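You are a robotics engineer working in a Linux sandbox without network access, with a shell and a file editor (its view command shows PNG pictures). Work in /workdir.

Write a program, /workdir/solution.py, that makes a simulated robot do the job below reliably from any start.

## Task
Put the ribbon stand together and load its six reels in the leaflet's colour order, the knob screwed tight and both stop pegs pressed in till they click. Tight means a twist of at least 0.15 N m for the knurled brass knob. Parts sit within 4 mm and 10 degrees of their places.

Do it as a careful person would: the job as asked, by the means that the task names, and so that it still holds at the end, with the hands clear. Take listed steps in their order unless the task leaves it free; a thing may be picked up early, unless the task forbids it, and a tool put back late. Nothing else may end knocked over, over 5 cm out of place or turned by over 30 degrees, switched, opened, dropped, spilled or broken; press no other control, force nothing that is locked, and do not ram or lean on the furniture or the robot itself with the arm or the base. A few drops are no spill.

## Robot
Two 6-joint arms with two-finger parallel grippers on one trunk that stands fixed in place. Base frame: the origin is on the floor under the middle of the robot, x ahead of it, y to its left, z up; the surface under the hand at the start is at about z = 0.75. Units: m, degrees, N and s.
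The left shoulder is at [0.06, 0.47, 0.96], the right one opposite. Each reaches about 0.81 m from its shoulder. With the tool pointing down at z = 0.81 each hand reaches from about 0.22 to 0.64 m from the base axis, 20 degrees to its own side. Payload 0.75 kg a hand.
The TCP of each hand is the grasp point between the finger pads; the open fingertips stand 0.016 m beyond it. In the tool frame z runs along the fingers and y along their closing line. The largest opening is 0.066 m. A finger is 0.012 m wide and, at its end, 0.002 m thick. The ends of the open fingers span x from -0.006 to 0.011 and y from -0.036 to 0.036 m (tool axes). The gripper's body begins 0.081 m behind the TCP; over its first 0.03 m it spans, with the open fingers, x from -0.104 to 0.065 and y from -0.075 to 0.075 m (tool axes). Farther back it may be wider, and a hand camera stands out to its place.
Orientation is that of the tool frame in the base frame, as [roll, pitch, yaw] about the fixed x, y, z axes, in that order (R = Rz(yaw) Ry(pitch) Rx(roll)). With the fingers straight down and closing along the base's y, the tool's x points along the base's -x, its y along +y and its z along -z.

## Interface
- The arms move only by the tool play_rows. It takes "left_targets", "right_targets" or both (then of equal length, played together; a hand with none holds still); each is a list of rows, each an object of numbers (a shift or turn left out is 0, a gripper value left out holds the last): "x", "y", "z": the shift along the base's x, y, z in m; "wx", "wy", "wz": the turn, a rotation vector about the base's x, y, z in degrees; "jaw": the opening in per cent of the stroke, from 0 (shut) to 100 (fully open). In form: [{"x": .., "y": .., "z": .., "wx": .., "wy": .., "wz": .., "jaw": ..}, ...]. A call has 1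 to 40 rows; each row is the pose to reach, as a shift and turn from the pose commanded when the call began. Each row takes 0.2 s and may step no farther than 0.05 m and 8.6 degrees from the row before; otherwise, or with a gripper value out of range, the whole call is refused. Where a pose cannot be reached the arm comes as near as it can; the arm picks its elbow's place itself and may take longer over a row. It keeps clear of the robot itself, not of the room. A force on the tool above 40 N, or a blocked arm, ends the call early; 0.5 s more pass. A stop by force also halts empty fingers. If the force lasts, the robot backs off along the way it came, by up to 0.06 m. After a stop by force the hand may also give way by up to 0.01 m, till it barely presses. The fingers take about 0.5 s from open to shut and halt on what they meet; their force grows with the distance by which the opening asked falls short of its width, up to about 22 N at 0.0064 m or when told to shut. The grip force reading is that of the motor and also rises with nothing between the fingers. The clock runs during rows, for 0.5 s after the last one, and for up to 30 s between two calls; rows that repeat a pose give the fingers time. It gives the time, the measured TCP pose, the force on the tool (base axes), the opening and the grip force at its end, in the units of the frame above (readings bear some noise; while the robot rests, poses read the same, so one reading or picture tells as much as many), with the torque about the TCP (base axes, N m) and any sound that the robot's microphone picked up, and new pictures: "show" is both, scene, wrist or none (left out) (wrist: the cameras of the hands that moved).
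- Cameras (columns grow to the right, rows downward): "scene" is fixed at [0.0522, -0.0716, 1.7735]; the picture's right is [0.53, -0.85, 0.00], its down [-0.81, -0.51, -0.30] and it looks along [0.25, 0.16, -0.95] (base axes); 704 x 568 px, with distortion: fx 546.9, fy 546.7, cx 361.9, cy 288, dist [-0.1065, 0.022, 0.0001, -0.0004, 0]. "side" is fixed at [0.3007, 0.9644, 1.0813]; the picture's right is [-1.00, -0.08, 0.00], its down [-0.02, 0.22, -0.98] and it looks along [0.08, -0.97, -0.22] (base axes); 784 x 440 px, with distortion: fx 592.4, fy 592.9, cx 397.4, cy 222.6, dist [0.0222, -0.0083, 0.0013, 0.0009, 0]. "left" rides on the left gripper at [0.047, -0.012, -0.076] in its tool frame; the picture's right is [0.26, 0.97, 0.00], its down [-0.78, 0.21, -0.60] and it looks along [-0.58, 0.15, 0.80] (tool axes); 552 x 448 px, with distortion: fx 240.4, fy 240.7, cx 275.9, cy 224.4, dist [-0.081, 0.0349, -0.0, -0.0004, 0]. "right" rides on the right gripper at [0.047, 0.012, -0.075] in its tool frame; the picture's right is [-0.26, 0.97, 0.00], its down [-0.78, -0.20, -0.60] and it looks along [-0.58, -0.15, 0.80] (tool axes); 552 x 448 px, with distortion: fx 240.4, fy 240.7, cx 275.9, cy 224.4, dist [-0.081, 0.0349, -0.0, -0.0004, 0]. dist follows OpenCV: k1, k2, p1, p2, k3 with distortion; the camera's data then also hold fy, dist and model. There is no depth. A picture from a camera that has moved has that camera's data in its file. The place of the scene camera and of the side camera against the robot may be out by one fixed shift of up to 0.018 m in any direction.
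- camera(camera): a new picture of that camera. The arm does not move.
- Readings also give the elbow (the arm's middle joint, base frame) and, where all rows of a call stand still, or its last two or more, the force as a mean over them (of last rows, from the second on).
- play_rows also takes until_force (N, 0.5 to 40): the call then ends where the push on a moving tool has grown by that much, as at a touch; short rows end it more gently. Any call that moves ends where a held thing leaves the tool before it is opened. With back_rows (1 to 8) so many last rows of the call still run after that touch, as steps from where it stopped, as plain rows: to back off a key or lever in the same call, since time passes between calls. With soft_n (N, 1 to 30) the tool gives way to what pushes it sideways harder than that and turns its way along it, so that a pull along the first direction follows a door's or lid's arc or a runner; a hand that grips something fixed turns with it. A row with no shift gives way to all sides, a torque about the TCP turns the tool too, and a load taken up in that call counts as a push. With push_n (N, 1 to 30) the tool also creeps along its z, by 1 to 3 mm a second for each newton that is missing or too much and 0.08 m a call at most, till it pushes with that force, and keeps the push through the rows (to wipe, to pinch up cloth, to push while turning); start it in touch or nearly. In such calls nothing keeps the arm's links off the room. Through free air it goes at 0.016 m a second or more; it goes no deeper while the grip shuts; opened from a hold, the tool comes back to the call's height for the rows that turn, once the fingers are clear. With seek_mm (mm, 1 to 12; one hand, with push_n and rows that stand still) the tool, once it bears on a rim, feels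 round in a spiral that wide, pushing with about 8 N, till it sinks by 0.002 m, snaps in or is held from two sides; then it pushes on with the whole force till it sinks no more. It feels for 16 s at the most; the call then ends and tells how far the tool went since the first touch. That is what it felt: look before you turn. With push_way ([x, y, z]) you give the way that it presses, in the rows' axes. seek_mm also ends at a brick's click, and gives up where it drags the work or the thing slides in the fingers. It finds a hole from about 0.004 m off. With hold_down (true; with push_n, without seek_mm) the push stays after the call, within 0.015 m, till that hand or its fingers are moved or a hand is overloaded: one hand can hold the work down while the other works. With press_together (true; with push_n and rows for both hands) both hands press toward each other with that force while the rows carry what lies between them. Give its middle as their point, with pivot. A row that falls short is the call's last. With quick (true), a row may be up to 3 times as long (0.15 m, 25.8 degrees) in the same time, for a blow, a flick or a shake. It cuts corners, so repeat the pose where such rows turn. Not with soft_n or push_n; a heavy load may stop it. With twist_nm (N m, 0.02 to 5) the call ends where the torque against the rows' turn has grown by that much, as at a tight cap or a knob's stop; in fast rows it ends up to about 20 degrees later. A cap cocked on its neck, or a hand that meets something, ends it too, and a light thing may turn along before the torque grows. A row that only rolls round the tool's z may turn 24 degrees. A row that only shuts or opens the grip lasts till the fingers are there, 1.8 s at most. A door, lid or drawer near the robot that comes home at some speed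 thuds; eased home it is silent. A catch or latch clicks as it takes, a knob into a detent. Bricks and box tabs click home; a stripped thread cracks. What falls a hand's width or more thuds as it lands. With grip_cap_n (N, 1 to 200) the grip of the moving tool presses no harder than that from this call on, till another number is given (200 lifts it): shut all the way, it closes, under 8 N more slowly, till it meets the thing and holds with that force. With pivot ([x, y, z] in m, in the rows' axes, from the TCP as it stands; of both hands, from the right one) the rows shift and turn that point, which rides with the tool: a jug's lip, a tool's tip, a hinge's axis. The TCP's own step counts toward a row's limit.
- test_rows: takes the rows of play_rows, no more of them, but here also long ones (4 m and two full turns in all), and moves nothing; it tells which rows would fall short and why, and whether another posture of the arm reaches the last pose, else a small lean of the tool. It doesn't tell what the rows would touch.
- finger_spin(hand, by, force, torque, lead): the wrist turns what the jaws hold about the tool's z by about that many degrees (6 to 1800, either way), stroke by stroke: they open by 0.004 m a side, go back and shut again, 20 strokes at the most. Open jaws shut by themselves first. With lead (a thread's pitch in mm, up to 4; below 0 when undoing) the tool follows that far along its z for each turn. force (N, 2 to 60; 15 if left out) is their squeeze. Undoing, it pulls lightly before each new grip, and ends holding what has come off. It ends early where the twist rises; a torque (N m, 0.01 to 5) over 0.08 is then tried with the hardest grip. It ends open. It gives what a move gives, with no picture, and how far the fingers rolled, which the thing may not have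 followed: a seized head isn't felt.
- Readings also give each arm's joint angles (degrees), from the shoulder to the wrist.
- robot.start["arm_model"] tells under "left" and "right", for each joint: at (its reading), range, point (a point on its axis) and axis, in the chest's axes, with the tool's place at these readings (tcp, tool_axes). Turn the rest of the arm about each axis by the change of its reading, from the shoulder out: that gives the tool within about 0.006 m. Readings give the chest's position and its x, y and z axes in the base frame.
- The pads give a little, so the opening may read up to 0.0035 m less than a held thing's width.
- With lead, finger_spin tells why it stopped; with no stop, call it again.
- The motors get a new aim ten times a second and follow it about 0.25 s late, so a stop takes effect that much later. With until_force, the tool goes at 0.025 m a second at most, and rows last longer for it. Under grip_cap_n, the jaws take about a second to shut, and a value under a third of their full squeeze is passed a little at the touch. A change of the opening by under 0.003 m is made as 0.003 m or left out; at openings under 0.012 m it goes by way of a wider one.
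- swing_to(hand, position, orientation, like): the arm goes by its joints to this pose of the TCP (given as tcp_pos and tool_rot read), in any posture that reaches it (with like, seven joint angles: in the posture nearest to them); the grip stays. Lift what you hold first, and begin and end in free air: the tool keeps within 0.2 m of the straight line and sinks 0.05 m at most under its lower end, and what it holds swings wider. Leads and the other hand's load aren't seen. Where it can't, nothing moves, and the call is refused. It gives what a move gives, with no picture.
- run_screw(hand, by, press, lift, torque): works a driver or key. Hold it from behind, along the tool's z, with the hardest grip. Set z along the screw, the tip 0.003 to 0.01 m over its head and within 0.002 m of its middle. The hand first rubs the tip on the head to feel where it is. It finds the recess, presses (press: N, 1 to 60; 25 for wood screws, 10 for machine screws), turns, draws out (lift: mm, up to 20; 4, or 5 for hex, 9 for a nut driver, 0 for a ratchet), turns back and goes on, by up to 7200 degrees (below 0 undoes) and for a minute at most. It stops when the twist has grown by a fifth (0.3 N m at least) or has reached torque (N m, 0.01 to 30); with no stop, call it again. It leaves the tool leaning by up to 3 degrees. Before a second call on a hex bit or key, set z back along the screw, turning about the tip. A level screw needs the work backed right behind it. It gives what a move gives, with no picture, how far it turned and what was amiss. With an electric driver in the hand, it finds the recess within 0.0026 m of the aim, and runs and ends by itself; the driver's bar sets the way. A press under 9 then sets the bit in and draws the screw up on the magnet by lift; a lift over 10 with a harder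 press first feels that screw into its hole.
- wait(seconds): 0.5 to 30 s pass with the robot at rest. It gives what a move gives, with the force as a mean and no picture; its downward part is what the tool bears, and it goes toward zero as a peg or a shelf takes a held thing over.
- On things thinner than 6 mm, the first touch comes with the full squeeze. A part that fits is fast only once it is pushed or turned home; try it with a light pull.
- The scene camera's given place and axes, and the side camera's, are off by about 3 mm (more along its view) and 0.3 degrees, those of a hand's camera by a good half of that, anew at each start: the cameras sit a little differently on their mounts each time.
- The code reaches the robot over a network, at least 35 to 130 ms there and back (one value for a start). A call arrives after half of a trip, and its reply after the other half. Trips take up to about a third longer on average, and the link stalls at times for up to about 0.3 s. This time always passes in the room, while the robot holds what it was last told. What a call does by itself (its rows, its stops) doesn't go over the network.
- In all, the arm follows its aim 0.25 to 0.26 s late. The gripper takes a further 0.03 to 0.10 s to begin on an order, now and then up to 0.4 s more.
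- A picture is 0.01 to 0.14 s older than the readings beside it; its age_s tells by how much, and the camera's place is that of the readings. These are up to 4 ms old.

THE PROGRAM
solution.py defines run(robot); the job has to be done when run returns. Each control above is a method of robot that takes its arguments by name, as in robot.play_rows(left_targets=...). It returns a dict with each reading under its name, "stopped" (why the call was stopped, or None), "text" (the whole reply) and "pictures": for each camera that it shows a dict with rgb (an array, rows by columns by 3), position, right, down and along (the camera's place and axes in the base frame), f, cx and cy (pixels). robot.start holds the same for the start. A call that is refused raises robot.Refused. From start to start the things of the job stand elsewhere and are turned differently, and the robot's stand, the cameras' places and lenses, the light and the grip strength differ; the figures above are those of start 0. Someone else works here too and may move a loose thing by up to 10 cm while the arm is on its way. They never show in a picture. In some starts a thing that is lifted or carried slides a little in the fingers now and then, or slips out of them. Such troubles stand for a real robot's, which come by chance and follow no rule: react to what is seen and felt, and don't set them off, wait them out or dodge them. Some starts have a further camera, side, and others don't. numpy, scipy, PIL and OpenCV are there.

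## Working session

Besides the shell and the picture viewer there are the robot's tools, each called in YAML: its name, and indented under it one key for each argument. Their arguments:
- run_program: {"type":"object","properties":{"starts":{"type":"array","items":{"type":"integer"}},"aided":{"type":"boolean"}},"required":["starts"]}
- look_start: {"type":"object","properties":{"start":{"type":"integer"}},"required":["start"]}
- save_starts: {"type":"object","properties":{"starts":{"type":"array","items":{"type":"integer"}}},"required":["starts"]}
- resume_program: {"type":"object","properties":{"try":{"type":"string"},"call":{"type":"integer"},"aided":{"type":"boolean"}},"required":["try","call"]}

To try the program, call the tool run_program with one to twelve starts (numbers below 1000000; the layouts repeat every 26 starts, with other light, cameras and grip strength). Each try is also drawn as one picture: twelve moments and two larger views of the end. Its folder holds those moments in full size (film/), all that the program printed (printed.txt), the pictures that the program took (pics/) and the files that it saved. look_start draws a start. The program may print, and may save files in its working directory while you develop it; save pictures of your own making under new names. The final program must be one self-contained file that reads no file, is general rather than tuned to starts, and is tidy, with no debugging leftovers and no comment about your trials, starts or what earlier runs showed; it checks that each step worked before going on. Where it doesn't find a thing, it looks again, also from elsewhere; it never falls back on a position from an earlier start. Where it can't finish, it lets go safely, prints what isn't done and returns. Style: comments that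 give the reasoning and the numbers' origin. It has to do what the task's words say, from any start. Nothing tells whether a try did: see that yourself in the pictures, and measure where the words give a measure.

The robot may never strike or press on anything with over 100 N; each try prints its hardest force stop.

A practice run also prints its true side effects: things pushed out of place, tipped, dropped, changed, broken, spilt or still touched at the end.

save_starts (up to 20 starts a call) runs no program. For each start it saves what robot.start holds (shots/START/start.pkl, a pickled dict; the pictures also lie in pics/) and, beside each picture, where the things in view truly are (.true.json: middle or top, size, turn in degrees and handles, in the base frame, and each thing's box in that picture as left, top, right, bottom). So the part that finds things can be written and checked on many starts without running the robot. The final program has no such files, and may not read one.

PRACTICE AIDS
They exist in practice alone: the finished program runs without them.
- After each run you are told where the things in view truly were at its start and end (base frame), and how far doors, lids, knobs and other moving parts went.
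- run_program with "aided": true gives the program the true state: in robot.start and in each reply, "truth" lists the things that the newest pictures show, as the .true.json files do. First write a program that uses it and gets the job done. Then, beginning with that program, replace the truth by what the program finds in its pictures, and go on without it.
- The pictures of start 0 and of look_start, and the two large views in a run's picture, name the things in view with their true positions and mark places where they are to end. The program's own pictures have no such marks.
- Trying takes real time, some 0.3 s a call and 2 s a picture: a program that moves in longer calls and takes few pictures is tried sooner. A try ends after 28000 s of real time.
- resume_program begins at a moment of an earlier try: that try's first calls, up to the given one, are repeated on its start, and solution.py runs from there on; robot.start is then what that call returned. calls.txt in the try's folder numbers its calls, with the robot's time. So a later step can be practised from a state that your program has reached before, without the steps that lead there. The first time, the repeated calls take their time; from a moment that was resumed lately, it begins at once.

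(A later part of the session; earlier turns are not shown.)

```bash
cd /workdir; cat src/f_cell.py src/h_hand.py
```

```text
# ---------------------------------------------------------------------------
# The work cell: the link to the robot, and what is known of the things in it.
# ---------------------------------------------------------------------------
# Hand poses (for the left; x, y, z, turn, tilt, way of tilt) that show the table from all
# sides and turn every joint a good deal, so that their offsets can be told apart.
VIEWS = ((0.30, 0.30, 0.96, -25, 0, 0), (0.27, 0.08, 0.95, 0, 25, -30), (0.47, 0.18, 0.97, -165, 0, 0),
         (0.45, 0.28, 0.96, -100, 30, -90), (0.42, 0.20, 0.96, 90, 55, -90))


class Moved(Trouble):
    """A part was seen, but not where it was expected."""


class Cell:
    def __init__(self, robot):
        self.robot = robot
        self.arms = [Arm(self, hand, robot.start) for hand in SIDE]
        self.stand, self.bar = Thing("stand", STAND, "walnut"), Thing("cross bar", BAR, "beech")
        self.knob, self.block = Thing("knob", KNOB, "brass"), Thing("spare block", BLOCK, "beech")
        self.reels = {colour: Thing(f"{colour} reel", REEL, colour) for colour in RIBBONS}
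        self.pegs = [Thing("stop peg", PEG, "walnut") for _ in range(2)]
        # Large and telling things come first; each that is found is ruled out for the next.
        self.parts = [self.stand, *self.reels.values(), self.bar, self.block, self.knob, *self.pegs]
        self.leaflet, self.platform = Thing("leaflet", LEAFLET), Thing("platform", PLATFORM, place=np.eye(4))
        self.order = None
        self.clicks = 0
        self.scene_error = np.eye(4)
        # The cells of the table, and how far each lies from anything but bare table and from unknown things.
        self.top = np.ones(CELLS.shape[:2], bool)
        self.bare = np.zeros(CELLS.shape[:2])
        self.clutter = np.ones(CELLS.shape[:2])

    def call(self, control, **arguments):
        try:
            reply = getattr(self.robot, control)(**arguments)
        except self.robot.Refused as refusal:
            raise Refusal(f"{control} was refused: {refusal}") from None
        self.clicks += any(line.startswith("heard") and "snap" in line for line in reply["text"].splitlines())
        if "left_tcp_pos" in reply:
            for arm in self.arms:
                arm.read(reply)
        return reply

    def known(self, *but):
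        """The things whose place is known, but for those named."""
        return [thing for thing in (self.platform, self.leaflet, *self.parts)
                if thing.known and not any(thing is other for other in but)]

    def held(self, arm):
        return next((part for part in self.parts if part.carrier is arm), None)

    def obstacles(self, *but, also=()):
        """All known things but those named and those that a hand carries."""
        return Obstacles([thing for thing in (*self.known(*but), *also) if not any(map(thing.rides, self.arms))],
                         self.clutter)

    def loose(self):
        """The parts that lie on the table and are still to go on the stand."""
        return [part for part in self.known(self.stand) if part.kind.opening and part.carrier is None]

    def travel(self, arm, q, jaw=None):
        load = [np.column_stack([moved_balls(inv(arm.pose) @ part.pose, part.shape.balls), part.shape.balls[:, 3]])
                for part in self.parts if part.rides(arm)]
        arm.travel(q, self.obstacles(), np.vstack(load + [np.zeros((0, 4))]), jaw)

    def park(self, arm):
        if np.abs(arm.q - PARKED).max() > 5.0:
            self.travel(arm, PARKED)

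    def move(self, arm, T, jaw=None):
        """Send a hand to a pose in free air. Only one arm works at a time, so they never meet."""
        for other in self.arms:
            if other is not arm:
                self.park(other)
        q = arm.posture(T)
        if q is None:
            raise Trouble(f"the {arm.hand} arm can't reach its goal")
        self.travel(arm, q, jaw)

    # -- Looking from afar --------------------------------------------------
    def scene_picture(self):
        for arm in self.arms:
            self.park(arm)
        picture = Picture(self.call("camera", camera="scene")["pictures"]["scene"])
        picture.place = picture.place @ self.scene_error
        picture.table = table_colour([picture])
        return picture

    def tour(self, arm, lift=0.0):
        """Pictures from the five views, each raised till the hand has 4 cm of room."""
        side = SIDE[arm.hand]
        for x, y, z, turn, tilt, way in VIEWS:
            T = pose(rot(np.cross(heading(side * way), UP) * tilt) @ tool_turn(side * turn), (x, side * y, z + lift))
            for _ in range(6):
                if self.obstacles(self.platform).clearance(*arm.balls(arm.margins(T)[0], STROKE)).min() < 0.04:
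                    T = shifted(T, 0.01 * UP)
            if arm.posture(T) is not None:
                self.move(arm, T, None if self.held(arm) else STROKE)
                yield arm.look()

    def find(self, picture, part):
        """Look for a part all over the table, in the way that it lay before and then in all others."""
        def look(region, level):
            rests = [part.rest], [rest for rest in part.kind.rests if rest is not part.rest]
            return next(filter(None, (search(picture, part, self.known(part), some, region, level=level) for some in rests)), None)

        fits = [look(self.top, 0.0)]
        if part.fallen and self.stand.known:
            fit = look(STAND.shape.distance(apply(inv(self.stand.pose), CELLS + 0.01 * UP)) < 0.001, PLATE_TOP)
            # The plate's own edges can pass for half of a part.
            fits.append(fit if fit and fit.share > 0.7 else None)
        fit = max(filter(None, fits), key=lambda fit: fit.merit, default=None)
        if fit:
            before, same = part.local, fit.rest is part.rest
            part.rest, part.missing = fit.rest, False
            part.put(part.levelled(fit.pose))
            # Reels may hide the stand's label, and a part on its side looks alike both ways; nobody turns them right round.
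            alike = self.bar.rides(part) or same and part.rest.roll
            if alike and abs(wrap(part.yaw() - bearing(before[:3, :3] @ part.rest.pose[0, :3]))) > 90:
                part.put(turned(part.pose, rot_z(180)))
        return bool(fit)

    def survey(self, picture=None):
        """Bring the places of all loose parts up to date, and map the free table."""
        picture = picture or self.scene_picture()
        self.top = table_top(picture)
        if self.order is None:
            self.order, self.leaflet.local = read_leaflet(picture) or (None, None)
        loose = [part for part in self.parts if part.carrier is None]
        for part in loose:
            if part.known:
                fit = fit_thing(picture, part, [part.pose], ON_TABLE, 0.0, self.known(part))
                part.missing = (fit.share < 0.6 or gap(fit.pose, part.pose)[0] > 0.008
                                or colour_match(picture, part, fit.pose) < 0.15)
        for part in loose:
            if not part.known:
                self.find(picture, part)
        self.map_table(picture)

    def map_table(self, picture):
        lit, bare = bare_cells(picture)
        parts = [part for part in self.known(self.platform, self.leaflet) if not any(map(part.rides, self.arms))]
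        # The parts stand on bare table; 8 mm round them belong to their blurred edges.
        bare = (bare & self.top) | ndimage.binary_dilation(covered(picture, parts), iterations=4)
        self.bare = GRID * ndimage.distance_transform_edt(ndimage.binary_closing(bare, iterations=2))
        clutter = ndimage.binary_opening(lit & ~bare, iterations=3)
        self.clutter = GRID * ndimage.distance_transform_edt(~clutter)

    def require(self, *parts):
        """Make sure that the parts and the leaflet are found; the hands look where the scene camera can't."""
        def wanting():
            return [thing for thing in (self.leaflet, *parts) if not thing.known]

        for arm in self.arms:
            for picture in self.tour(arm) if wanting() and arm.table is not None else ():
                if self.order is None:
                    self.order, self.leaflet.local = read_leaflet(picture) or (None, None)
                for part in parts:
                    if not part.known:
                        self.find(picture, part)
                if not wanting():
                    break
        if wanting():
            raise Trouble(f"the {wanting()[0].name} is not to be seen")

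    # -- The joints' offsets ------------------------------------------------
    def calibrate(self):
        """Find each joint's offset, each hand camera's seat and the scene camera's error.

        All three cameras look at the same parts; the errors are those that make them agree.
        """
        scene = self.scene_picture()
        self.survey(scene)
        views = []
        for arm in self.arms:
            pictures = list(self.tour(arm))
            if not arm.find_mount(pictures):
                raise Trouble(f"the {arm.hand} camera does not make out its fingers")
            arm.table = table_colour(pictures)
            views += [(arm, picture) for picture in pictures]
        given = scene.place @ inv(self.scene_error)
        for rough in (True, False):
            marks = self.landmarks(scene, None, False)
            for arm, picture in views:
                marks += self.landmarks(arm.place(picture), arm, rough)
            misses = self.adjust(marks, given)
            scene.place = given @ self.scene_error
            for part in self.parts:
                part.missing = True
            self.survey(scene)
        for arm in self.arms:
            agreeing = {id(mark.picture) for mark, miss in zip(marks, misses) if mark.arm is arm and miss < 2.5}
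            if len(agreeing) < 3:
                raise Trouble(f"the {arm.hand} camera does not agree with the others")

    def landmarks(self, picture, arm, rough):
        """Where the picture shows the reels' middles and two points each of the bar and the stand."""
        marks = []
        for part in (self.stand, self.bar, *self.reels.values()):
            if not part.known:
                continue
            if rough:
                near = np.linalg.norm((CELLS - part.pose[:3, 3])[..., :2], axis=-1) < 0.09
                fit = search(picture, part, self.known(part), [part.rest], near, rough=True)
            else:
                fit = fit_thing(picture, part, [part.pose], ON_TABLE * (2, 2, 1, 1, 1, 3), 0.01, self.known(part))
            if fit and fit.share > 0.7 and fit.amount > (25 if part.kind is REEL else 60):
                way = np.sign(fit.pose[:3, 0] @ part.pose[:3, 0])
                for x in (0.0,) if part.kind is REEL else (-0.07, 0.07):
                    marks.append(Landmark((part.name, x), apply(part.pose, (x, 0, 0))[:2], part.rest.pose[2, 3],
                                          arm, picture, apply(fit.X, (way * x, 0, 0))))
        return marks

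    def adjust(self, marks, given):
        """Solve for the errors and the landmarks' places together; gives each sighting's miss in its own scatter."""
        keys = list(dict.fromkeys(mark.key for mark in marks))
        places = np.array([next(mark.place for mark in marks if mark.key == key) for key in keys])
        # Joints read up to 6 degrees out; the scene camera sits 0.3 degrees and up to 2 cm off.
        scatter = np.concatenate([np.full(12, 3.0), np.radians(np.full(3, 0.3)), np.full(3, 0.012)])

        def misses(values):
            rows = []
            for mark in marks:
                if mark.arm is None:
                    camera = twist(given, values[12:18])
                else:
                    offset = values[:12].reshape(2, 6)[self.arms.index(mark.arm)]
                    camera = forward(mark.arm.hand, mark.picture.q + offset)[0] @ mark.arm.mount
                point = np.append(values[18:].reshape(-1, 2)[keys.index(mark.key)], TABLE + mark.height)
                miss = frame(mark.seen, (1, 0, 0)).T @ ((point - camera[:3, 3]) @ camera[:3, :3] - mark.seen)
                # Across its ray a sighting is good to 2 mm; along it, it rests on the apparent size.
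                rows.append(miss / (0.002, 0.002, 0.002 + 6 * norm(mark.seen) ** 2 / mark.picture.f))
            return np.array(rows)

        def residuals(values, weights):
            return np.concatenate([(misses(values) * weights[:, None]).ravel(), values[:18] / scatter])

        values = np.concatenate([arm.offset for arm in self.arms] + [np.zeros(6), places.ravel()])
        weights = np.ones(len(marks))
        # Wrong sightings lose their weight step by step.
        for leeway in (8.0, 4.0, 2.5, 2.5):
            values = least_squares(residuals, values, args=(weights,), x_scale="jac", max_nfev=8).x
            sizes = np.linalg.norm(misses(values), axis=1)
            weights = 1 / (1 + (sizes / leeway) ** 2)
        for arm, offset in zip(self.arms, values[:12].reshape(2, 6)):
            arm.offset = offset
        self.scene_error = twist(np.eye(4), values[12:18])
        return sizes

    # -- Looking closely ----------------------------------------------------
    def watch(self, picture, part, reach, pivot=(0, 0, 0)):
        """Take a loose part's place from a close picture, seeking it as far as `reach`; a plan bears half of that."""
        before = part.pose
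        # From afar a peg is a few pixels, and shadows mislead about which way it points.
        turns = part.rest.turns if part.kind is PEG and reach > 0.01 else (0,)
        fit = fit_thing(picture, part, [turned(before, rot_z(turn)) for turn in turns], ON_TABLE, reach, self.known(part))
        if reach > 0.01 and len(part.kind.rests) > 1:
            self.check_rest(picture, part, fit)
        # In the hand's own shadow colours mislead; clear edges at the very place are proof enough.
        sure = part.kind is STAND or fit.share > 0.65 and gap(fit.pose, before)[0] < 0.006
        if fit.share > part.kind.share and (sure or colour_match(picture, part, fit.pose) > 0.1):
            part.put(part.levelled(fit.pose, pivot))
            if norm(apply(part.pose, pivot) - apply(before, pivot)) < reach / 2 + 0.004 and gap(part.pose, before)[1] < 25.0:
                return
        else:
            part.missing = True
        raise Moved(f"the {part.name} is not where it was")

    def check_rest(self, picture, part, fit):
        """A part may have fallen on another face than the fit has it; its outline tells, and its hole."""
        def merit(rest, fit):
            return fit.share * (shows_hole(picture, fit.pose[:3, 3] + rest.pose[2, 3] * UP) in (rest.holed, None))

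        present, site = part.rest, part.pose @ inv(part.rest.pose)
        best = max(merit(present, fit) + 0.15, part.kind.share)
        for rest in part.kind.rests if best < 0.95 else ():
            other = fit_thing(picture, part, site @ pose(rot_z(vec(*rest.turns))) @ rest.pose, ON_TABLE, 0.02, self.known(part))
            if rest is not present and merit(rest, other) > best:
                best, part.rest = merit(rest, other), rest
                part.put(part.levelled(other.pose))
        if part.rest is not present:
            raise Moved(f"the {part.name} lies on another face")

    def check_grip(self, arm, part=None):
        part = part or self.held(arm)
        if not part.kind.widths[0] < arm.width < part.kind.widths[1]:
            if part.carrier is arm:
                part.lose()
            raise Trouble(f"the {part.name} is not in the fingers")

    def measure_hold(self, arm, picture):
        """Find how the part lies in the fingers, since it may slide; tells whether the picture shows it."""
        self.check_grip(arm)
        part = self.held(arm)
        others, axes = self.known(part), arm.pose[:3, :3]
        if part.kind is PEG:
            # The margin round the fingers would hide most of a peg. Its pin is a mirror and its head
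            # looks alike at any tilt, so the tilt stays as it was when the peg lay on the table.
            fit = fit_thing(picture.showing(picture.rgb), part, [part.pose], IN_HAND * (0.05, 0.02, 0.05, 1, 0.5, 1),
                            0.004, others, axes)
            fit.pose[:3, :3] = part.pose[:3, :3]
        else:
            fit = fit_thing(picture, part, [part.pose], IN_HAND, 0.0, others, axes)
            if fit.share <= part.kind.share:
                guesses = [turned(part.pose, rot(axes[:, 1] * turn)) for turn in (0, -15, 15)]
                fit = fit_thing(picture, part, guesses, 3 * IN_HAND, 0.006, others, axes)
        if fit.share > part.kind.share:
            part.put(fit.pose, arm)
        return fit.share > part.kind.share


Landmark = namedtuple("Landmark", "key place height arm picture seen")


# ---------------------------------------------------------------------------
# Handling: taking parts up, laying them down, and moving the stand.
# ---------------------------------------------------------------------------
class Handler:
    def __init__(self, cell):
        self.cell, self.planner = cell, Planner(cell)

    def grip(self, part, grasp):
        """Come in along the fingers, looking twice on the way, and grip the part."""
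        cell, arm, held = self.cell, grasp.arm, grasp.hold.part
        middle = apply(inv(held), GRIP) * (part.kind is BAR, 0, 1)      # the part's middle between the pads

        def tool(back):
            return part.pose @ inv(held) @ pose(None, (0, 0, -back))

        part.put(grasp.site)
        self.planner.failures[part, arm, id(grasp.hold)] += 1
        cell.move(arm, tool(STANDOFF), grasp.hold.opening or part.kind.opening)
        arm.way_out = arm.pose
        for back, reach in ((0.03, 0.02), (0.0, 0.004)):
            cell.watch(arm.look(), part, reach, middle)
            arm.settle(tool(back), way=arm.pose[:3, 2], within=0.001, tries=3)
            if gap(arm.pose, tool(back))[0] > 0.005:
                raise Trouble(f"the {arm.hand} hand does not get to the {part.name}")
        arm.set_jaw(0.0, 4)
        # The pads centre the part and square it; about their closing line it stays as it lay.
        lay = inv(arm.pose) @ part.pose
        shift = (apply(lay, middle) - apply(held, middle)) * (1, 0, 1)
        turn = rot_y(rotvec(lay[:3, :3] @ held[:3, :3].T)[1])
        part.put(arm.pose @ turned(shifted(held, shift), turn, middle), arm)
        part.askew = False
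        cell.check_grip(arm)
        self.planner.failures[part, arm, id(grasp.hold)] -= 1

    def pick(self, part, grasp):
        arm = grasp.arm
        self.grip(part, grasp)
        # A part that has rolled under the platform is drawn out first.
        under = PLATFORM_EDGE + 0.003 - (moved_balls(part.pose, part.shape.balls)[:, 0] - part.shape.balls[:, 3]).min()
        if under > 0:
            arm.glide(shifted(arm.pose, (under, 0, 0)), 0.004)
        arm.way_out = shifted(arm.pose, LIFT * UP)
        arm.withdraw()
        self.cell.measure_hold(arm, arm.look())

    def roll_over(self, part, grasp):
        """Turn a part that lies wrongly past its edge, and let it tip onto its next face."""
        arm, rests = grasp.arm, part.kind.rests
        self.grip(part, grasp)
        for T in part.pose @ np.array(part.rest.roll) @ inv(part.local):
            arm.glide(T, 0.004)
        arm.relax()
        level = grasp.site[2, 3] - part.rest.pose[2, 3]
        part.rest = rests[rests.index(part.rest) - 1]
        part.put(part.levelled(shifted(part.pose, (level + part.rest.pose[2, 3] - part.pose[2, 3]) * UP)))
        self.let_go(arm, arm.width + 0.011, arm.pose @ pose(None, (0, 0, -STANDOFF)))

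    def slide_stand(self, grasp, run):
        """At long reach the shoulder can't lift the stand, so it slides. Aiming 12 mm high takes off most of its weight."""
        arm, stand = grasp.arm, self.cell.stand
        self.grip(stand, grasp)
        tools = run @ inv(stand.rest.at(*stand.pose[:2, 3], stand.yaw())) @ arm.pose
        try:
            legs = [arm.line(shifted(A, 0.012 * UP), shifted(B, 0.012 * UP), 0.008) for A, B in zip(tools, tools[1:])]
            if not all(legs):
                self.planner.failures[stand, arm, id(grasp.hold)] += 5
                raise Trouble(f"the {arm.hand} arm can't slide the stand that way")
            arm.follow(sum(legs, []))
            arm.glide(tools[-1])
        finally:
            arm.relax()
            stand.put(stand.rest.at(*stand.pose[:2, 3], stand.yaw()))
            self.let_go(arm, STAND.opening, arm.pose @ pose(None, (0, 0, -STANDOFF)))

    def put_down(self, arm, site):
        """Lower the held part at a site till the table bears it, and let go."""
        cell, part = self.cell, self.cell.held(arm)

        def tool(up):
            T = site @ inv(part.local)
            tips = np.vstack([apply(T, on_finger(FINGER_BLADE, sign, arm.width)) for sign in (-1, 1)])
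            return shifted(T, (up + max(0.0, TABLE + 0.002 - tips[:, 2].min())) * UP)

        cell.move(arm, tool(LIFT))
        cell.measure_hold(arm, arm.look())
        arm.way_out = arm.pose
        arm.glide(tool(0.01), rest=0)
        # The table's height is known to some 1.5 mm, and the soft arm takes up that much.
        arm.glide(tool(-0.0015), 0.003)
        arm.relax()
        part.put(part.levelled(shifted(part.pose, (site[2, 3] - part.pose[2, 3]) * UP)))
        self.let_go(arm, min(part.kind.opening, arm.width + 0.014), arm.pose @ pose(None, (0, 0, -STANDOFF)))

    def let_go(self, arm, opening, way_out):
        arm.way_out = way_out
        arm.set_jaw(opening)
        arm.withdraw()

    def set_down(self, arm, onward=None):
        """Find a site for the held part, as it lies in the fingers now, and put it there."""
        part = self.cell.held(arm)
        for held, next_ in product((part.local, part.rest.holds[0].part), (onward, None)):
            _, _, site = self.planner.lay_down(part, [Grasp(0.0, arm, None, Hold(held))], next_)
            if site is not None:
                part.put(arm.pose @ held, arm)
                return self.put_down(arm, site)
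        raise Trouble(f"there is no room for the {part.name}")

    def lay_aside(self, part, avoid, run=()):
        """Move a part off the stand's run, to where it can still be taken when something stands as `avoid` says."""
        _, grasp, site = self.planner.lay_down(part, self.planner.grasps(part), None, avoid, run)
        if grasp is None:
            self.planner.failures[part] += 1
            raise Trouble(f"the {part.name} can't be moved out of the way")
        self.pick(part, grasp)
        self.put_down(grasp.arm, site)
        self.cell.survey()

    def fetch(self, part, way):
        """Get the part into a hand so that it can go its way; gives the arm and the turn that suits the way best.

        No hand reaches all of the table and both ends of the bar, so the part may be handed over by way of the table.
        """
        cell, planner = self.cell, self.planner
        for _ in range(9):
            if part.carrier is None:
                cell.require(part)
                _, grasp, site = planner.fetch(part, way)
                if grasp is None:
                    self.free(part)
                    continue
                try:
                    (self.roll_over if part.rest.roll and site is None else self.pick)(part, grasp)
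                except Moved:
                    if part.missing:
                        raise
                    # The hand has seen how it lies now.
                    grasp.arm.withdraw()
                    continue
                if site is not None:
                    self.put_down(grasp.arm, site)
                if part.carrier is None:
                    cell.survey()
                    continue
            arm = part.carrier
            cost, end = planner.best_turn(arm, way, part.local)
            suits = any(hold.final and hold.near(part.local) for hold in part.rest.holds)
            if np.isfinite(cost) and suits and not part.askew and not part.rest.roll:
                return arm, end[:3, :3]
            self.set_down(arm, planner.onward(part.rest, way))
            cell.survey()
        raise Trouble(f"no hand gets a good hold of the {part.name}")

    def free(self, part):
        """Clear away the nearest neighbour of a part that no hand can get at, or have the stand make room."""
        room = Thing("room", Kind(Shape().rod(2, (0, 0, 0), 0.02, 0.07, "card")), place=pose(None, part.pose[:3, 3]))
        near = [(other.shape.distance(apply(inv(other.pose), part.pose[:3, 3])), other)
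                for other in self.cell.loose() if other is not part and self.planner.grasps(other)]
        distance, other = min(near, key=lambda entry: entry[0], default=(np.inf, None))
        if self.planner.gaps(self.cell.stand.pose, part) < min(distance, 0.05) and part not in self.planner.hemmed_in:
            self.planner.hemmed_in.append(part)
            raise Trouble(f"the stand hems in the {part.name}")
        if distance > 0.1:
            raise Trouble(f"no hand can get at the {part.name}")
        self.lay_aside(other, [room])

    def place_stand(self, ways, bearable):
        """Slide the stand to where the ways are easy, if they cost more than `bearable` where it is."""
        cell, planner, stand = self.cell, self.planner, self.cell.stand
        for _ in range(12):
            cell.require(stand)
            cost = planner.work_costs(stand.pose[None], ways)[0]
            if cost <= bearable:
                return
            grasp, run, in_way = planner.stand_run(ways)
            if grasp is None:
                break
            if in_way:
                self.lay_aside(in_way[0], [Thing("room", LOADED, place=run[-1])], run[1:])
            else:
                self.slide_stand(grasp, run)
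                planner.hemmed_in.clear()
                cell.survey()
        if not np.isfinite(cost):
            raise Trouble("the stand can't be brought within reach of both hands")

    def clear_round_stand(self):
        """Move the parts that would be hard to get at once the stand is loaded."""
        room = [Thing("room", LOADED, place=self.cell.stand.pose)]
        for part in self.cell.loose():
            now, later = (min([grasp.cost for grasp in self.planner.grasps(part, avoid)] + [np.inf]) for avoid in ((), room))
            if later > now + RELAY_COST:
                self.lay_aside(part, room)
```

```bash
cd /workdir; cat src/e_arm.py; cat exp/debug.py
```

```text
# ---------------------------------------------------------------------------
# Keeping clear: the arm as balls among the things' shapes.
# ---------------------------------------------------------------------------
class Trouble(Exception):
    """A step did not work; the caller may look again and retry."""


class Refusal(Trouble):
    """The robot would not take a call; nothing has moved."""


class Obstacles:
    """Things to keep clear of, and a map of how far each cell of the table lies from unknown clutter."""

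    def __init__(self, things, clutter):
        self.bodies, self.clutter = [(thing.shape, thing.pose) for thing in things], clutter

    def clearance(self, centres, radii):
        """The room round each ball, counted up to 5 cm."""
        points, radii = centres.reshape(-1, 3), np.broadcast_to(radii, centres.shape[:-1]).ravel()
        room = np.full(len(points), 0.05)
        for shape, T in self.bodies:
            near = np.flatnonzero(np.linalg.norm(points - T[:3, 3], axis=1) < shape.size + 0.05 + radii)
            room[near] = np.minimum(room[near], shape.distance(apply(inv(T), points[near])) - radii[near])
        return room.reshape(centres.shape[:-1])

    def crowding(self, centres, radii):
        """How deep each ball is in the clutter, if that is 5 cm high."""
        above = np.maximum(centres[..., 2] - TABLE - 0.05, 0)
        return np.maximum(radii + 0.005 - np.hypot(self.clutter[cell_of(centres)], above), 0)


# The robot's own platform juts out 2 cm above the table's near edge.
PLATFORM_EDGE = 0.181
PLATFORM = Kind(Shape().box((-0.2, -0.6, 0.77), (PLATFORM_EDGE, 0.6, 0.836), "steel", edges=False))

FINGER_BALLS = np.array([(0.004, 0.002, 0.012, 0.004), (0.004, 0.003, 0.003, 0.007), (0.003, 0.006, -0.011, 0.011),
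                         (0.009, 0.012, -0.028, 0.011), (-0.006, 0.012, -0.028, 0.011),
                         (0.016, 0.014, -0.052, 0.017), (-0.008, 0.014, -0.052, 0.017), (0.0, 0.014, -0.072, 0.02)])


def gripper_balls(hand, width):
    """Fingers, rail, body, wrist, the small camera (+x) and the big bracket (-x), in tool axes."""
    fingers = [np.column_stack([on_finger(FINGER_BALLS[:, :3], sign, width), FINGER_BALLS[:, 3]]) for sign in (-1, 1)]
    lens = -0.012 * SIDE[hand]
    body = [(0.0, y, -0.098, 0.021) for y in (-0.057, -0.028, 0.0, 0.028, 0.057)] + [
        (-0.005, -0.02, -0.125, 0.033), (-0.005, 0.02, -0.125, 0.033), (-0.005, 0, -0.16, 0.036), (0, 0, -0.2, 0.045),
        (0.052, lens, -0.082, 0.015), (0.033, lens, -0.088, 0.009), (-0.045, 0, -0.135, 0.018),
        (-0.087, -0.009, -0.116, 0.02), (-0.087, 0.009, -0.116, 0.02), (-0.07, 0, -0.135, 0.024)]
    return np.vstack(fingers + [body])


def moved_balls(T, balls):
    """The centres of balls carried by one pose or many."""
    return balls[:, :3] @ np.swapaxes(T[..., :3, :3], -1, -2) + T[..., None, :3, 3]


# ---------------------------------------------------------------------------
# One arm. Its joints read true but for a fixed offset each, which the pictures reveal;
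# all poses here are true ones.
# ---------------------------------------------------------------------------
STROKE = 0.066
GRIP = vec(0.004, 0.0, 0.012)     # the middle of the pads' ends, in tool axes
FOREARM_BALLS = np.array([(0.15, 0.047), (0.3, 0.04), (0.5, 0.025), (0.7, 0.03), (1.0, 0.045)])  # share, radius
STIFFNESS = vec(160, 223, 365, 60, 130, 60)     # N m a radian: the force readings against each joint's lag
OVER_ALL = TABLE + 0.165        # the loaded stand is 15 cm high
PARKED = vec(-20, -15, 100, 0, 85, 0)     # swung out to its own side, out of the scene camera's view of the parts


class Arm:
    def __init__(self, cell, hand, start):
        self.cell, self.hand = cell, hand
        self.offset = np.zeros(6)
        self.table = None       # the table's colour in this hand's camera
        self.way_out = None     # the pose in free air that the hand can go straight back to from its work
        self.read(start)
        # `aim` is the posture last commanded; `bias` is how far the dead bands' edges lie off their usual place.
        self.bias = np.zeros((2, 6))
        self.aim = self.q + self.band(self.q).mean(0)
        self.given_mount = inv(forward(hand, self.q)[0]) @ Picture(start["pictures"][hand]).place
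        self.mount = self.given_mount

    def read(self, reply):
        self.width = reply[self.hand + "_grip_width"]
        self.torque = np.array(reply[self.hand + "_wrist_torque"], float)
        self.q = np.delete(np.array(reply[self.hand + "_joint angles"], float), 2)
        turn = Rotation.from_euler("xyz", reply[self.hand + "_tool_rot"], degrees=True).as_matrix()
        # The angles read to 0.1 degree (1 mm at the hand), the pose to 0.1 mm: take the angles from it.
        q = inverse(self.hand, pose(turn, reply[self.hand + "_tcp_pos"]))
        if np.abs(q - self.q).max() < 3.0:
            self.q = q

    def tool(self, q=None):
        return forward(self.hand, (self.q if q is None else q) + self.offset)[0]

    @property
    def pose(self):
        return self.tool()

    def margins(self, T):
        """The readings at which the tool is at T, and how far each lies inside its range.

        Under 15 degrees of wrist bend the robot might flip the wrist; a nearly straight elbow
        (at 11 degrees) can't be steered outward.
        """
        q = wrap(inverse(self.hand, T) - self.offset)
        low = np.maximum(JOINT_LOW, (-180, -180, 18 - self.offset[2], -180, 11, -180))
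        return q, np.minimum(q - low, JOINT_HIGH - q)

    def posture(self, T, margin=2.0):
        q, margins = self.margins(T)
        return q if margins.min() > margin else None

    def balls(self, q, width, load=np.zeros((0, 4))):
        """Centres and radii: the fingers first, then the gripper, its load and the forearm."""
        T, elbow, wrist = forward(self.hand, q + self.offset)
        hand = np.vstack([gripper_balls(self.hand, width), load])
        forearm = wrist[..., None, :] + FOREARM_BALLS[:, :1] * (elbow - wrist)[..., None, :]
        return np.concatenate([moved_balls(T, hand), forearm], -2), np.concatenate([hand[:, 3], FOREARM_BALLS[:, 1]])

    def off_platform(self, q, width):
        """The room to the platform as the robot reckons it: without the offsets, and 6 mm short of it."""
        centres, radii = self.balls(q - self.offset, width)
        return (PLATFORM.shape.distance(centres) - radii).min(-1) - 0.006

    def strain(self, runs, width, obstacles):
        """How awkward each run of tool poses is, from 0 up; infinite where it can't be done.

        A joint within 25 degrees of its end costs up to 2, and so does a gap of under 15 mm.
        """
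        q, margins = self.margins(runs)
        # The last 10 degrees of the elbow give only 5 mm of reach; they are kept for corrections.
        margins = margins.min(-2) - (0, 0, 10, 0, 3, 0)
        cost = 2 * (np.maximum(1 - margins / 25, 0) ** 2).sum(-1) + 0.3 * ((q[..., 3::2] / (120, 180)) ** 2).sum(-1).max(-1)
        cost[(margins.min(-1) < 4) | (np.ptp(q, axis=-2).max(-1) > 90)] = np.inf
        able = np.isfinite(cost)
        centres, radii = self.balls(q[able], width)
        over_table = (centres[..., 2] - radii - TABLE)[..., 2 * len(FINGER_BALLS):]
        room = np.minimum(obstacles.clearance(centres, radii).min((1, 2)), over_table.min((1, 2)))
        room = np.minimum(room, self.off_platform(q[able], width).min(1))
        cost[able] += np.where(room > 0.001, 2 * np.maximum(1 - room / 0.015, 0) ** 2, np.inf)
        cost[able] += 300 * obstacles.crowding(centres, radii).max((1, 2))
        return cost

    def band(self, q):
        """Command minus reading (degrees) at which each joint starts to turn down and up.

        The joints are springs with dry friction. At the shoulder, sag and friction grow
        with how far out the elbow and the wrist are; the figures are from small test moves.
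        """
        _, elbow, wrist = forward(self.hand, q)
        out_elbow, out_wrist = (norm((p - shoulder(self.hand))[:2]) for p in (elbow, wrist))
        return self.bias + np.array([(-0.14, -0.4 - 4.7 * out_wrist, -0.78, -0.18, -0.28, -0.2),
                                     (0.14, 0.15 - 2.4 * out_elbow, 0.18, 0.22, 0.20, 0.22)])

    def aims(self, postures):
        """The commands that lead the joints through these postures, each dead band taken up."""
        q, slack, commands = self.q.copy(), self.aim - self.q, []
        for goal in postures:
            low, high = self.band(goal)
            moves = np.abs(goal - q) > 0.1
            slack = np.clip(np.where(moves, np.where(goal > q, high, low), slack), low, high)
            q = np.where(moves, goal, q)
            commands.append(q + slack)
        return commands

    def play(self, commands, jaw=None, **options):
        """One call of rows through the commanded postures."""
        start = forward(self.hand, self.aim)[0]
        rows = []
        for command in commands:
            T = forward(self.hand, command)[0]
            values = np.concatenate([T[:3, 3] - start[:3, 3], rotvec(T[:3, :3] @ start[:3, :3].T)])
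            rows.append(dict(zip(("x", "y", "z", "wx", "wy", "wz"), map(float, values))))
            if jaw is not None:
                rows[-1]["jaw"] = float(np.clip(100 * jaw / STROKE, 0, 100))
        reply = self.cell.call("play_rows", **{self.hand + "_targets": rows}, **options)
        self.aim = commands[-1]
        if reply["stopped"]:
            self.relax()
        return reply

    def swing(self, command):
        """Command a posture outright. Rows leave each joint some 0.2 degrees off its aim, this 0.05."""
        T = forward(self.hand, command)[0]
        angles = Rotation.from_matrix(T[:3, :3]).as_euler("xyz", degrees=True)
        try:
            reply = self.cell.call("swing_to", hand=self.hand, position=T[:3, 3].tolist(),
                                   orientation=angles.tolist(), like=np.insert(command, 2, 0.0).tolist())
        except Refusal:
            return self.play([command] * 2)
        self.aim = command
        if reply["stopped"]:
            self.aim = self.q + self.band(self.q).mean(0)
            raise Trouble(f"the {self.hand} arm was stopped: {reply['stopped']}")
        return reply

    def relax(self):
        """Command the present posture, so that the arm bears on nothing."""
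        self.swing(self.q + self.band(self.q).mean(0))

    def follow(self, postures, jaw=None, rest=1, **options):
        """Go through the postures, a row each, and stand for `rest` more rows."""
        commands = []
        for command in self.aims(postures):
            last = commands[-1] if commands else self.aim
            distance, angle = gap(forward(self.hand, last)[0], forward(self.hand, command)[0])
            parts = int(max(distance / 0.045, angle / 8.0)) + 1
            commands += [last + (command - last) * (k + 1) / parts for k in range(parts)]
        commands += [commands[-1]] * rest
        # A row's turn is counted from the call's start, so no call may turn the tool half a turn.
        for first in range(0, len(commands), 21):
            reply = self.play(commands[first:first + 21], jaw, **options)
            if reply["stopped"]:
                raise Trouble(f"the {self.hand} arm was stopped: {reply['stopped']}")
        return reply

    def line(self, A, B, step, margin=1.0):
        """Postures along the straight way from pose A to pose B, or None if it leaves the arm's range."""
        distance, angle = gap(A, B)
        count = int(max(distance / step, angle / 4.0)) + 1
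        postures = [self.posture(between(A, B, (k + 1) / count), margin) for k in range(count)]
        if any(q is None for q in postures) or any(np.abs(a - b).max() > 60 for a, b in zip(postures, postures[1:])):
            return None
        return postures

    def glide(self, T, step=0.008, **options):
        """Go straight to T, `step` m a row."""
        postures = self.line(self.tool(), T, step)
        if postures is None or np.abs(postures[0] - self.q).max() > 60:
            raise Trouble(f"the {self.hand} arm can't go straight to its goal")
        return self.follow(postures, **options)

    def jacobian(self, q, tip):
        """How far tool point `tip` goes (m) and the tool turns (degrees) for a degree of each joint."""
        now, probes = self.tool(q), [self.tool(q + 0.01 * d) for d in np.eye(6)]
        return np.array([np.concatenate([apply(P, tip) - apply(now, tip), rotvec(P[:3, :3] @ now[:3, :3].T)])
                         for P in probes]).T / 0.01

    def stroke(self, T, tip, way):
        """A joint step that takes tool point `tip` 4 mm along `way` and turns every joint by a sure amount.

        A joint that hardly turns may rest anywhere in its dead band, so the tool may tilt
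        by a degree about the tip to give each joint something to do.
        """
        J = self.jacobian(self.posture(T, 0.0), tip)
        turns = np.random.default_rng(0).normal(0, 1, (400, 3))
        turns /= np.linalg.norm(turns, axis=1)[:, None]
        steps = np.linalg.solve(J, np.column_stack([np.tile(0.004 * way, (400, 1)), turns]).T).T
        return steps[np.argmax((np.abs(steps[:, :5]) / (0.15, 0.25, 0.3, 0.45, 0.35)).min(1))]

    def settle(self, T, tip=GRIP, way=-UP, within=0.0005, along=0.0015, tries=5):
        """Bring tool point `tip` to its place at pose T, to `within` across `way` and `along` along it.

        The arm backs off 5 mm and comes in along `way`. Friction then holds every joint back
        by the same amount each time (to 0.25 mm at the hand), so each miss corrects the next run.
        """
        if self.posture(T, 1.0) is None:
            raise Trouble(f"the {self.hand} arm can't reach its goal")
        step = self.stroke(T, tip, way)
        if gap(self.tool(), T)[0] > 0.008 or gap(self.tool(), T)[1] > 4.0:
            self.glide(shifted(T, -0.005 * way), rest=0)
        for attempt in range(tries):
            q = self.posture(T, 0.0)
            low, high = self.band(q)
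            self.swing(q - 1.3 * step + np.where(step > 0, low, high))
            self.swing(q + np.where(step > 0, high, low))
            self.bias[(step > 0).astype(int), np.arange(6)] += (0.9 if attempt == 0 else 0.6) * (q - self.q)
            self.bias = np.clip(self.bias, -1.5, 1.5)
            miss = apply(T, tip) - apply(self.tool(), tip)
            if norm(np.cross(miss, way)) < within and abs(miss @ way) < along:
                return True
        return False

    def feel(self, T, tip, depth, way=-UP):
        """Settle at T and go on in the same stroke, 2 mm at a time; tells whether `tip` met something within `depth`."""
        self.settle(T, tip, way, within=0.0003)
        step, marks = self.stroke(T, tip, way) / 2, [apply(self.pose, tip) @ way]
        while marks[-1] < apply(T, tip) @ way + depth:
            self.swing(self.aim + step)
            marks.append(apply(self.pose, tip) @ way)
< truncated lines 282-342 >
... - (centres[:, 2] - radii).min() + 0.025, 0.025):
                higher = self.posture(shifted(self.tool(q), lift * UP))
                if higher is None or np.abs(higher - postures[-1]).max() > 30 or room([higher]) < min(room([q]), 0.015):
                    break
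                postures.append(higher)
            return postures

        def options(start, end, chances):
            straight = self.line(self.tool(start), self.tool(end), 0.02) if len(load) else None
            if straight and np.abs(straight[0] - start).max() < 30:
                yield straight[:-1]
            for a, b in ((0, 0), (8, 0), (0, 8), (8, 8), (16, 0), (0, 16), (16, 8), (8, 16), (16, 16), (25, 25)):
                yield [raised(start, a)] * (a > 0) + [raised(end, b)] * (b > 0)
            generator = np.random.default_rng(0)
            for _ in range(chances):
                yield [raised(q + generator.normal(0, 1, 6) * (10, 0, 12, 12, 12, 15), generator.uniform(5, 35))
                       for q in (start, end)]

        ends = room([self.q, goal]) - 0.002
        # Somebody may shift the stand meanwhile, so long ways lead over the top of it; but a part
        # that goes back to the table stays low, in case it slips.
        high = gap(self.tool(), self.tool(goal))[0] > 0.04 and not (len(load) and self.tool(goal)[2, 3] < TABLE + 0.1)
        for up, down, chances in [(ascent(self.q), ascent(goal)[::-1], 0)] * int(high) + [([self.q], [goal], 400)]:
            for vias in options(up[-1], down[0], chances):
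                if clear(up + vias + down):
                    return up + vias + down
        raise Trouble(f"the {self.hand} arm finds no free way")

    def travel(self, goal, obstacles, load, jaw=None):
        """Go to a posture round the obstacles, easing in at the end."""
        corners = self.route(goal, obstacles, max(self.width, jaw or 0.0), load)
        postures = []
        for a, b in zip(corners, corners[1:]):
            length = max(np.abs(b - a) / (5.0, 5.0, 7.0, 7.0, 8.0, 12.0))
            count = int(max(length, gap(self.tool(a), self.tool(b))[1] / 7.0)) + 1
            shares = (np.arange(count) + 1) / count
            if b is goal:
                shares = np.concatenate([shares[:-1], 1 - vec(0.4, 0.1, 0) / count])
            postures += [a + (b - a) * share for share in shares]
        self.bias *= 0.5
        self.follow(postures, jaw)
        if np.abs(self.q - goal).max() > 8.0:
            raise Trouble(f"the {self.hand} arm did not get where it was sent")

    def look(self):
        """A picture of the hand's camera, with its true place and the fingers masked."""
        picture = Picture(self.cell.call("camera", camera=self.hand)["pictures"][self.hand])
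        picture.q, picture.opening = self.q, self.width
        return self.place(picture)

    def place(self, picture):
        picture.place, picture.table = self.tool(picture.q) @ self.mount, self.table
        picture.hidden = finger_mask(picture, self.mount, picture.opening)
        return picture

    def find_mount(self, pictures):
        """Where the camera truly sits, from the open fingers' outline; it may be 8 mm out along its view."""
        outline, spread = finger_outline(self.width), vec(0.05, 0.05, 0.05, 0.003, 0.003, 0.005)
        # The lightest of all views has the fingers on a light ground; cutting off the dark tones
        # wipes out the edges between their own faces.
        lightest = np.max([picture.rgb for picture in pictures], axis=0)
        flat = pictures[0].showing(np.maximum(lightest, 0.5 * np.percentile(lightest, 75)))
        rough = max((fit_shape(flat, outline, inv(shifted(self.given_mount, (0, y, z))), spread, (10, 7, 4, 3),
                               prior=inv(self.given_mount))
                     for y in (-0.003, 0.0, 0.003) for z in (-0.005, 0.0, 0.005)), key=lambda fit: fit.share)
        fits = [fit_shape(picture.showing(picture.rgb), outline, rough.X, spread, (2, 2), prior=inv(self.given_mount))
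                for picture in pictures]
        places = [inv(fit.X)[:3, 3] for fit in fits if fit.share > 0.7]
        if places:
            self.mount = pose(self.given_mount[:3, :3], np.median(places, axis=0))
        return bool(places)




# ======================= development only: logging, overlays, resume =======================
import pickle, os, sys, time, traceback
np.set_printoptions(precision=1, suppress=True, linewidth=200)
class D:
    n = 0; t = 0.0; k = 0; truth = []; job = None; pics = {}; log = None; last = None
def log(*a):
    D.log.write(f"{D.n:4d} {D.t:6.1f} " + " ".join(str(x) for x in a) + "\n"); D.log.flush()
_print = print
def print(*a):
    _print(f"[{D.n}]", *a); log("!!!", *a)
def true_of(name):
    key = {"stand": "stand base", "knob": "knurled", "spare block": "peg block"}.get(name, name.replace(" reel", " ribbon reel"))
    return [t for t in D.truth if key in t["name"] and "yaw" in t]
def true_rel(name):
    s = true_of("stand"); out = []
    for t in true_of(name):
        if name == "stand" or not s: out.append(f"{t['centre']} y{t['yaw']:.0f} t{t['tilt']}")
        else:
            S = pose(rot_z(s[0]["yaw"]), (*s[0]["centre"][:2], TABLE)); out.append(f"{apply(inv(S), t['centre'])*1000} y{wrap(t['yaw']-s[0]['yaw']):.0f} t{t['tilt']}")
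    return " ".join(out)
_call = Cell.call
def call(self, control, **kw):
    try: r = _call(self, control, **kw)
    except Refusal as e:
        log("REFUSED", str(e)[:200]); raise
    D.n += 1; D.t = r.get("t", D.t); D.last = r if "left_ft_force" in r else D.last
    if r.get("pictures") and r.get("truth"): D.truth = r["truth"]
    extra = [l[:160] for l in r["text"].split("\n") if not l.startswith(("t:", "left_", "right_", "chest", "stops so far", "left joints", "right joints", "taken", "truth"))]
    if extra and control != "camera": log("  >>", control, extra)
    return r
Cell.call = call
_pic_init = Picture.__init__
def pic_init(self, data):
    _pic_init(self, data); self.no = D.n; self.raw = {k: v for k, v in data.items() if k != "rgb"}
Picture.__init__ = pic_init
_fit_thing = fit_thing
def fit_thing(picture, thing, guesses, spread, reach, others, axes=np.eye(3), tries=3):
    fit = _fit_thing(picture, thing, guesses, spread, reach, others, axes, tries)
    who = sys._getframe(1).f_code.co_name
    if who not in ("search", "landmarks", "survey") or (who == "survey" and fit.share < 0.6):
        G = guesses[0]
        log(f"    fit {who} {thing.name} pic {picture.no} share {fit.share:.2f} n {fit.amount:.0f} off", (fit.pose - G)[:3, 3] * 1000, rotvec(fit.pose[:3, :3] @ G[:3, :3].T))
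        pickle.dump((picture.no, who, thing.name, D.job.cell.parts.index(thing), picture.raw, picture.place, np.packbits(picture.hidden), list(guesses), spread, reach, axes, fit.pose,
                     [(D.job.cell.parts.index(o) if o in D.job.cell.parts else -1, o.pose, o.rides(thing) * (1 + o.firm)) for o in others], thing.pose), D.fits)
        D.fits.flush()
        if picture.no not in D.pics:
            D.pics[picture.no] = 1; cv2.imwrite(f"ov/{picture.no:04d}.png", picture.rgb.astype(np.uint8)[:, :, ::-1])
    return fit
def wrap_method(cls, name, before=None, after=None):
    old = getattr(cls, name)
    def new(self, *a, **k):
        if before: before(self, *a, **k)
        n = D.n; r = old(self, *a, **k)
        if after: after(self, r, D.n - n, *a, **k)
        return r
    setattr(cls, name, new)
def desc(g):
    T = g.site @ inv(g.hold.part); return f"{g.arm.hand} tilt {angle_between(T[:3,2],-UP):.0f} cost {g.cost:.1f} at {g.site[:3,3]*1000} final {g.hold.final}"
def rel(cell, part): 
    r = inv(cell.stand.pose) @ part.pose; return f"{r[:3,3]*1000} z{r[:3,2]*57.3} x{r[:3,0]*57.3}"
def force(a): return np.array(D.last.get(a.hand + "_ft_force", [0, 0, 0]))
wrap_method(Arm, "settle", after=lambda s, r, n, T, tip=GRIP, *a, **k: log("  settle", r, n, (apply(s.pose, tip) - apply(T, tip)) * 1000, f"{gap(s.pose,T)[1]:.1f}", "q", s.q))
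wrap_method(Arm, "roll", after=lambda s, r, n, *a, **k: log("  roll", f"q6 {s.q[5]:.0f} lag {s.aim[5]-s.q[5]:.1f} tq", s.torque[2], "F", force(s), "w", s.width, s.pose[:3, 3] * 1000))
wrap_method(Arm, "travel", after=lambda s, r, n, goal, *a, **k: log("  travel", s.hand, n, "miss", (s.pose - s.tool(goal))[:3, 3] * 1000, "q", s.q))
wrap_method(Arm, "set_jaw", after=lambda s, r, n, *a, **k: log("  jaw", a, s.width))
def played(s, r, n, *a, **k):
    if k.get("push_way"):
        p = D.job.cell.held(s); log("  push", k["push_n"], s.pose[:3, 3] * 1000, "F", force(s), "tip", apply(inv(D.job.cell.bar.pose) @ p.pose, PEG_TIP) * 1000 - (0, 0, 6) if p else "")
    if k.get("twist_nm"): log("  wind", k.get("push_n"), f"q6 {s.q[5]:.0f} tq", s.torque[2], "F", force(s), "w", s.width, apply(s.pose, KNOB_HOLD[:3, 3]) * 1000, f"h {D.job.cell.knob.local[2,3]*1000:.1f}")
wrap_method(Arm, "play", after=played)
def regripped(s, r, n, a):
    t = true_of("stand"); log("  regrip", f"stand {s.cell.stand.pose[:3,3]*1000} {s.cell.stand.yaw():.1f}", "knob in tool", (inv(a.pose) @ s.cell.knob.pose)[:3, 3] * 1000, "TRUE", true_rel("knob"), true_rel("stand"))
wrap_method(Job, "regrip", after=regripped)
wrap_method(Handler, "pick", before=lambda s, p, g: log("PICK", p.name, desc(g)),
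            after=lambda s, r, n, p, g: log("  held", p.name, g.arm.width, (p.local - g.hold.part)[:3, 3] * 1000, rotvec(p.local[:3, :3] @ g.hold.part[:3, :3].T)))
wrap_method(Handler, "roll_over", before=lambda s, p, g: log("ROLL", p.name, p.kind.rests.index(p.rest), desc(g)))
wrap_method(Cell, "check_rest", before=lambda c, pic, p, fit: log("    rest", p.kind.rests.index(p.rest), "TRUE", true_rel(p.name)))
wrap_method(Handler, "slide_stand", before=lambda s, g, site: log("SLIDE", desc(g), "steps", len(site), "to", site[-1, :3, 3] * 1000, f"{bearing(site[-1,:3,0]):.0f} from {s.cell.stand.yaw():.0f}"),
            after=lambda s, r, n, g, site: log("  slid", s.cell.stand.pose[:3, 3] * 1000, f"{s.cell.stand.yaw():.0f}"))
wrap_method(Handler, "put_down", before=lambda s, a, site: log("PUT", s.cell.held(a).name, site[:3, 3] * 1000, f"{bearing(site[:3,0]):.0f}"))
def sighted(s, r, n, a, *x):
    p = s.cell.held(a)
    if p: log("  sight", p.name, rel(s.cell, p), "TRUE", true_rel(p.name))
wrap_method(Job, "sight", after=lambda s, r, n, a, *x: sys._getframe(2).f_code.co_name != "sight_end" and sighted(s, r, n, a))
wrap_method(Job, "sight_end", after=sighted)
wrap_method(Job, "seen_on_stand", after=lambda s, r, n, pic, p, *a: log("  on stand", p.name, r[:3, 3] * 1000, f"yaw {bearing(r[:3,0]):.1f}", "TRUE", true_rel(p.name)))
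def tip_at(s, tip):
    if s.cell.knob.firm: return (apply(inv(s.cell.bar.pose) @ s.pose, tip) * 1000 - (0, 0, 6))
    return apply(inv(s.cell.stand.pose) @ s.pose, tip) * 1000 - (0, 0, 141)
def true_peg(s):
    if not (D.truth and D.peg_truth): return ""
    D.truth = s.cell.robot.camera(camera=s.hand)["truth"]; D.n += 1
    return "TRUE " + true_rel("stop peg") + " bar " + true_rel("cross bar")
D.peg_truth = False
wrap_method(Arm, "feel", after=lambda s, r, n, T, tip, d, *w: log("  felt", r, tip_at(s, tip), "F", force(s), true_peg(s)))
wrap_method(Arm, "press", after=lambda s, r, n, tip, f, q=None: log("  pressed", f, tip_at(s, tip), "F", force(s), "tq", s.torque[2], f"w {s.width*1000:.1f}", s.cell.clicks))
wrap_method(Job, "press_home", after=lambda s, r, n, a, *x: log("  home", r, true_peg(a)))
def surveyed(c, r, n, *a):
    bad = []
    for p in c.parts:
        ts = true_of(p.name)
        if p.carrier is None and not p.known: bad.append(p.name + " unknown")
        elif p.carrier is None and ts:
            d = min(norm((p.pose[:3, 3] - t["centre"])[:2]) for t in ts)
            if d > 0.012: bad.append(f"{p.name} off {d*1000:.0f}")
    log("survey", bad)
wrap_method(Cell, "survey", after=surveyed)
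wrap_method(Cell, "find", after=lambda c, r, n, pic, p: log("    find", p.name, r, p.pose[:3, 3] * 1000 if r else "", p.kind.rests.index(p.rest), "pic", pic.no))
wrap_method(Cell, "calibrate", after=lambda c, r, n: log("calibrated", [a.offset for a in c.arms], [(a.mount - a.given_mount)[:3, 3] * 1000 for a in c.arms], c.order))
def dump(job, steps):
    c = job.cell; who = lambda t: None if t.carrier is None else t.carrier.hand if isinstance(t.carrier, Arm) else c.parts.index(t.carrier)
    pickle.dump(dict(arms=[{k: getattr(a, k) for k in ("offset", "table", "bias", "aim", "given_mount", "mount", "way_out", "q", "width")} for a in c.arms],
                     parts=[(t.local, who(t), t.kind.rests.index(t.rest), t.missing, t.firm) for t in c.parts], leaflet=c.leaflet.local,
                     cell={k: getattr(c, k) for k in ("order", "scene_error")}, maps=(c.bare.astype(np.float16), c.clutter.astype(np.float16)), left=len(steps)), open(f"ov/state_{D.n:04d}.pkl", "wb"))
def restore(job, st):
    c = job.cell
    for a, d in zip(c.arms, st["arms"]): a.__dict__.update(d)
    for t, (local, who, rest, missing, *firm) in zip(c.parts, st["parts"]):
        t.local, t.rest, t.missing, t.firm = local, t.kind.rests[rest], missing, any(firm)
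        t.carrier = None if who is None else c.arms[list(SIDE).index(who)] if isinstance(who, str) else c.parts[who]
    c.leaflet.local = st["leaflet"]; c.__dict__.update(st["cell"]); c.bare, c.clutter = (m.astype(float) for m in st["maps"])
wrap_method(Job, "do", before=lambda s, steps: (log("=== STEP", steps[0].name, f"cpu {time.process_time():.0f}"), dump(s, steps)))
_job_init = Job.__init__
def job_init(self, cell):
    _job_init(self, cell); D.job = self
Job.__init__ = job_init
_run = run
def run(robot):
    os.makedirs("ov", exist_ok=True); D.log = open("log.txt", "w"); D.fits = open("ov/fits.pkl", "wb"); D.truth = robot.start.get("truth", [])
    try:
        if robot.start.get("t", 1) == 0: return _run(robot)
        st = pickle.load(open("/workdir/v/state.pkl", "rb")); D.n = st["call"] + 3
        robot.start = robot.wait(seconds=0.5); robot.start["pictures"] = {h: robot.camera(camera=h)["pictures"][h] for h in SIDE}
        job = Job(Cell(robot)); restore(job, st); steps = job.steps()[-st["left"]:]
        for _ in range(st.get("count", 99)):
            if steps: job.attempt(steps[0].name, partial(job.do, steps), st.get("tries", 7)); steps.pop(0)
    except Exception:
        log(traceback.format_exc()); _print(traceback.format_exc()[-600:])
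    finally:
        if robot.start.get("truth"):
            D.truth = robot.camera(camera="scene")["truth"]
            with suppress(Exception):
                b = true_of("cross bar")[0]; B = pose(rot_z(true_of("stand")[0]["yaw"]), b["centre"]); B = pose(rot_z(b["yaw"] + 180 * (abs(wrap(b["yaw"] - bearing(B[:3, 0]))) > 90)), b["centre"])
                log("END", [round(apply(inv(B), true_of(c + " reel")[0]["centre"])[0] * 1000, 1) for c in D.job.cell.order], [apply(inv(B), p["centre"]) * 1000 for p in true_of("stop peg")], true_rel("knob"), true_rel("cross bar"))
        _print(f"calls {D.n} t {D.t:.0f} cpu {time.process_time():.0f}")
```

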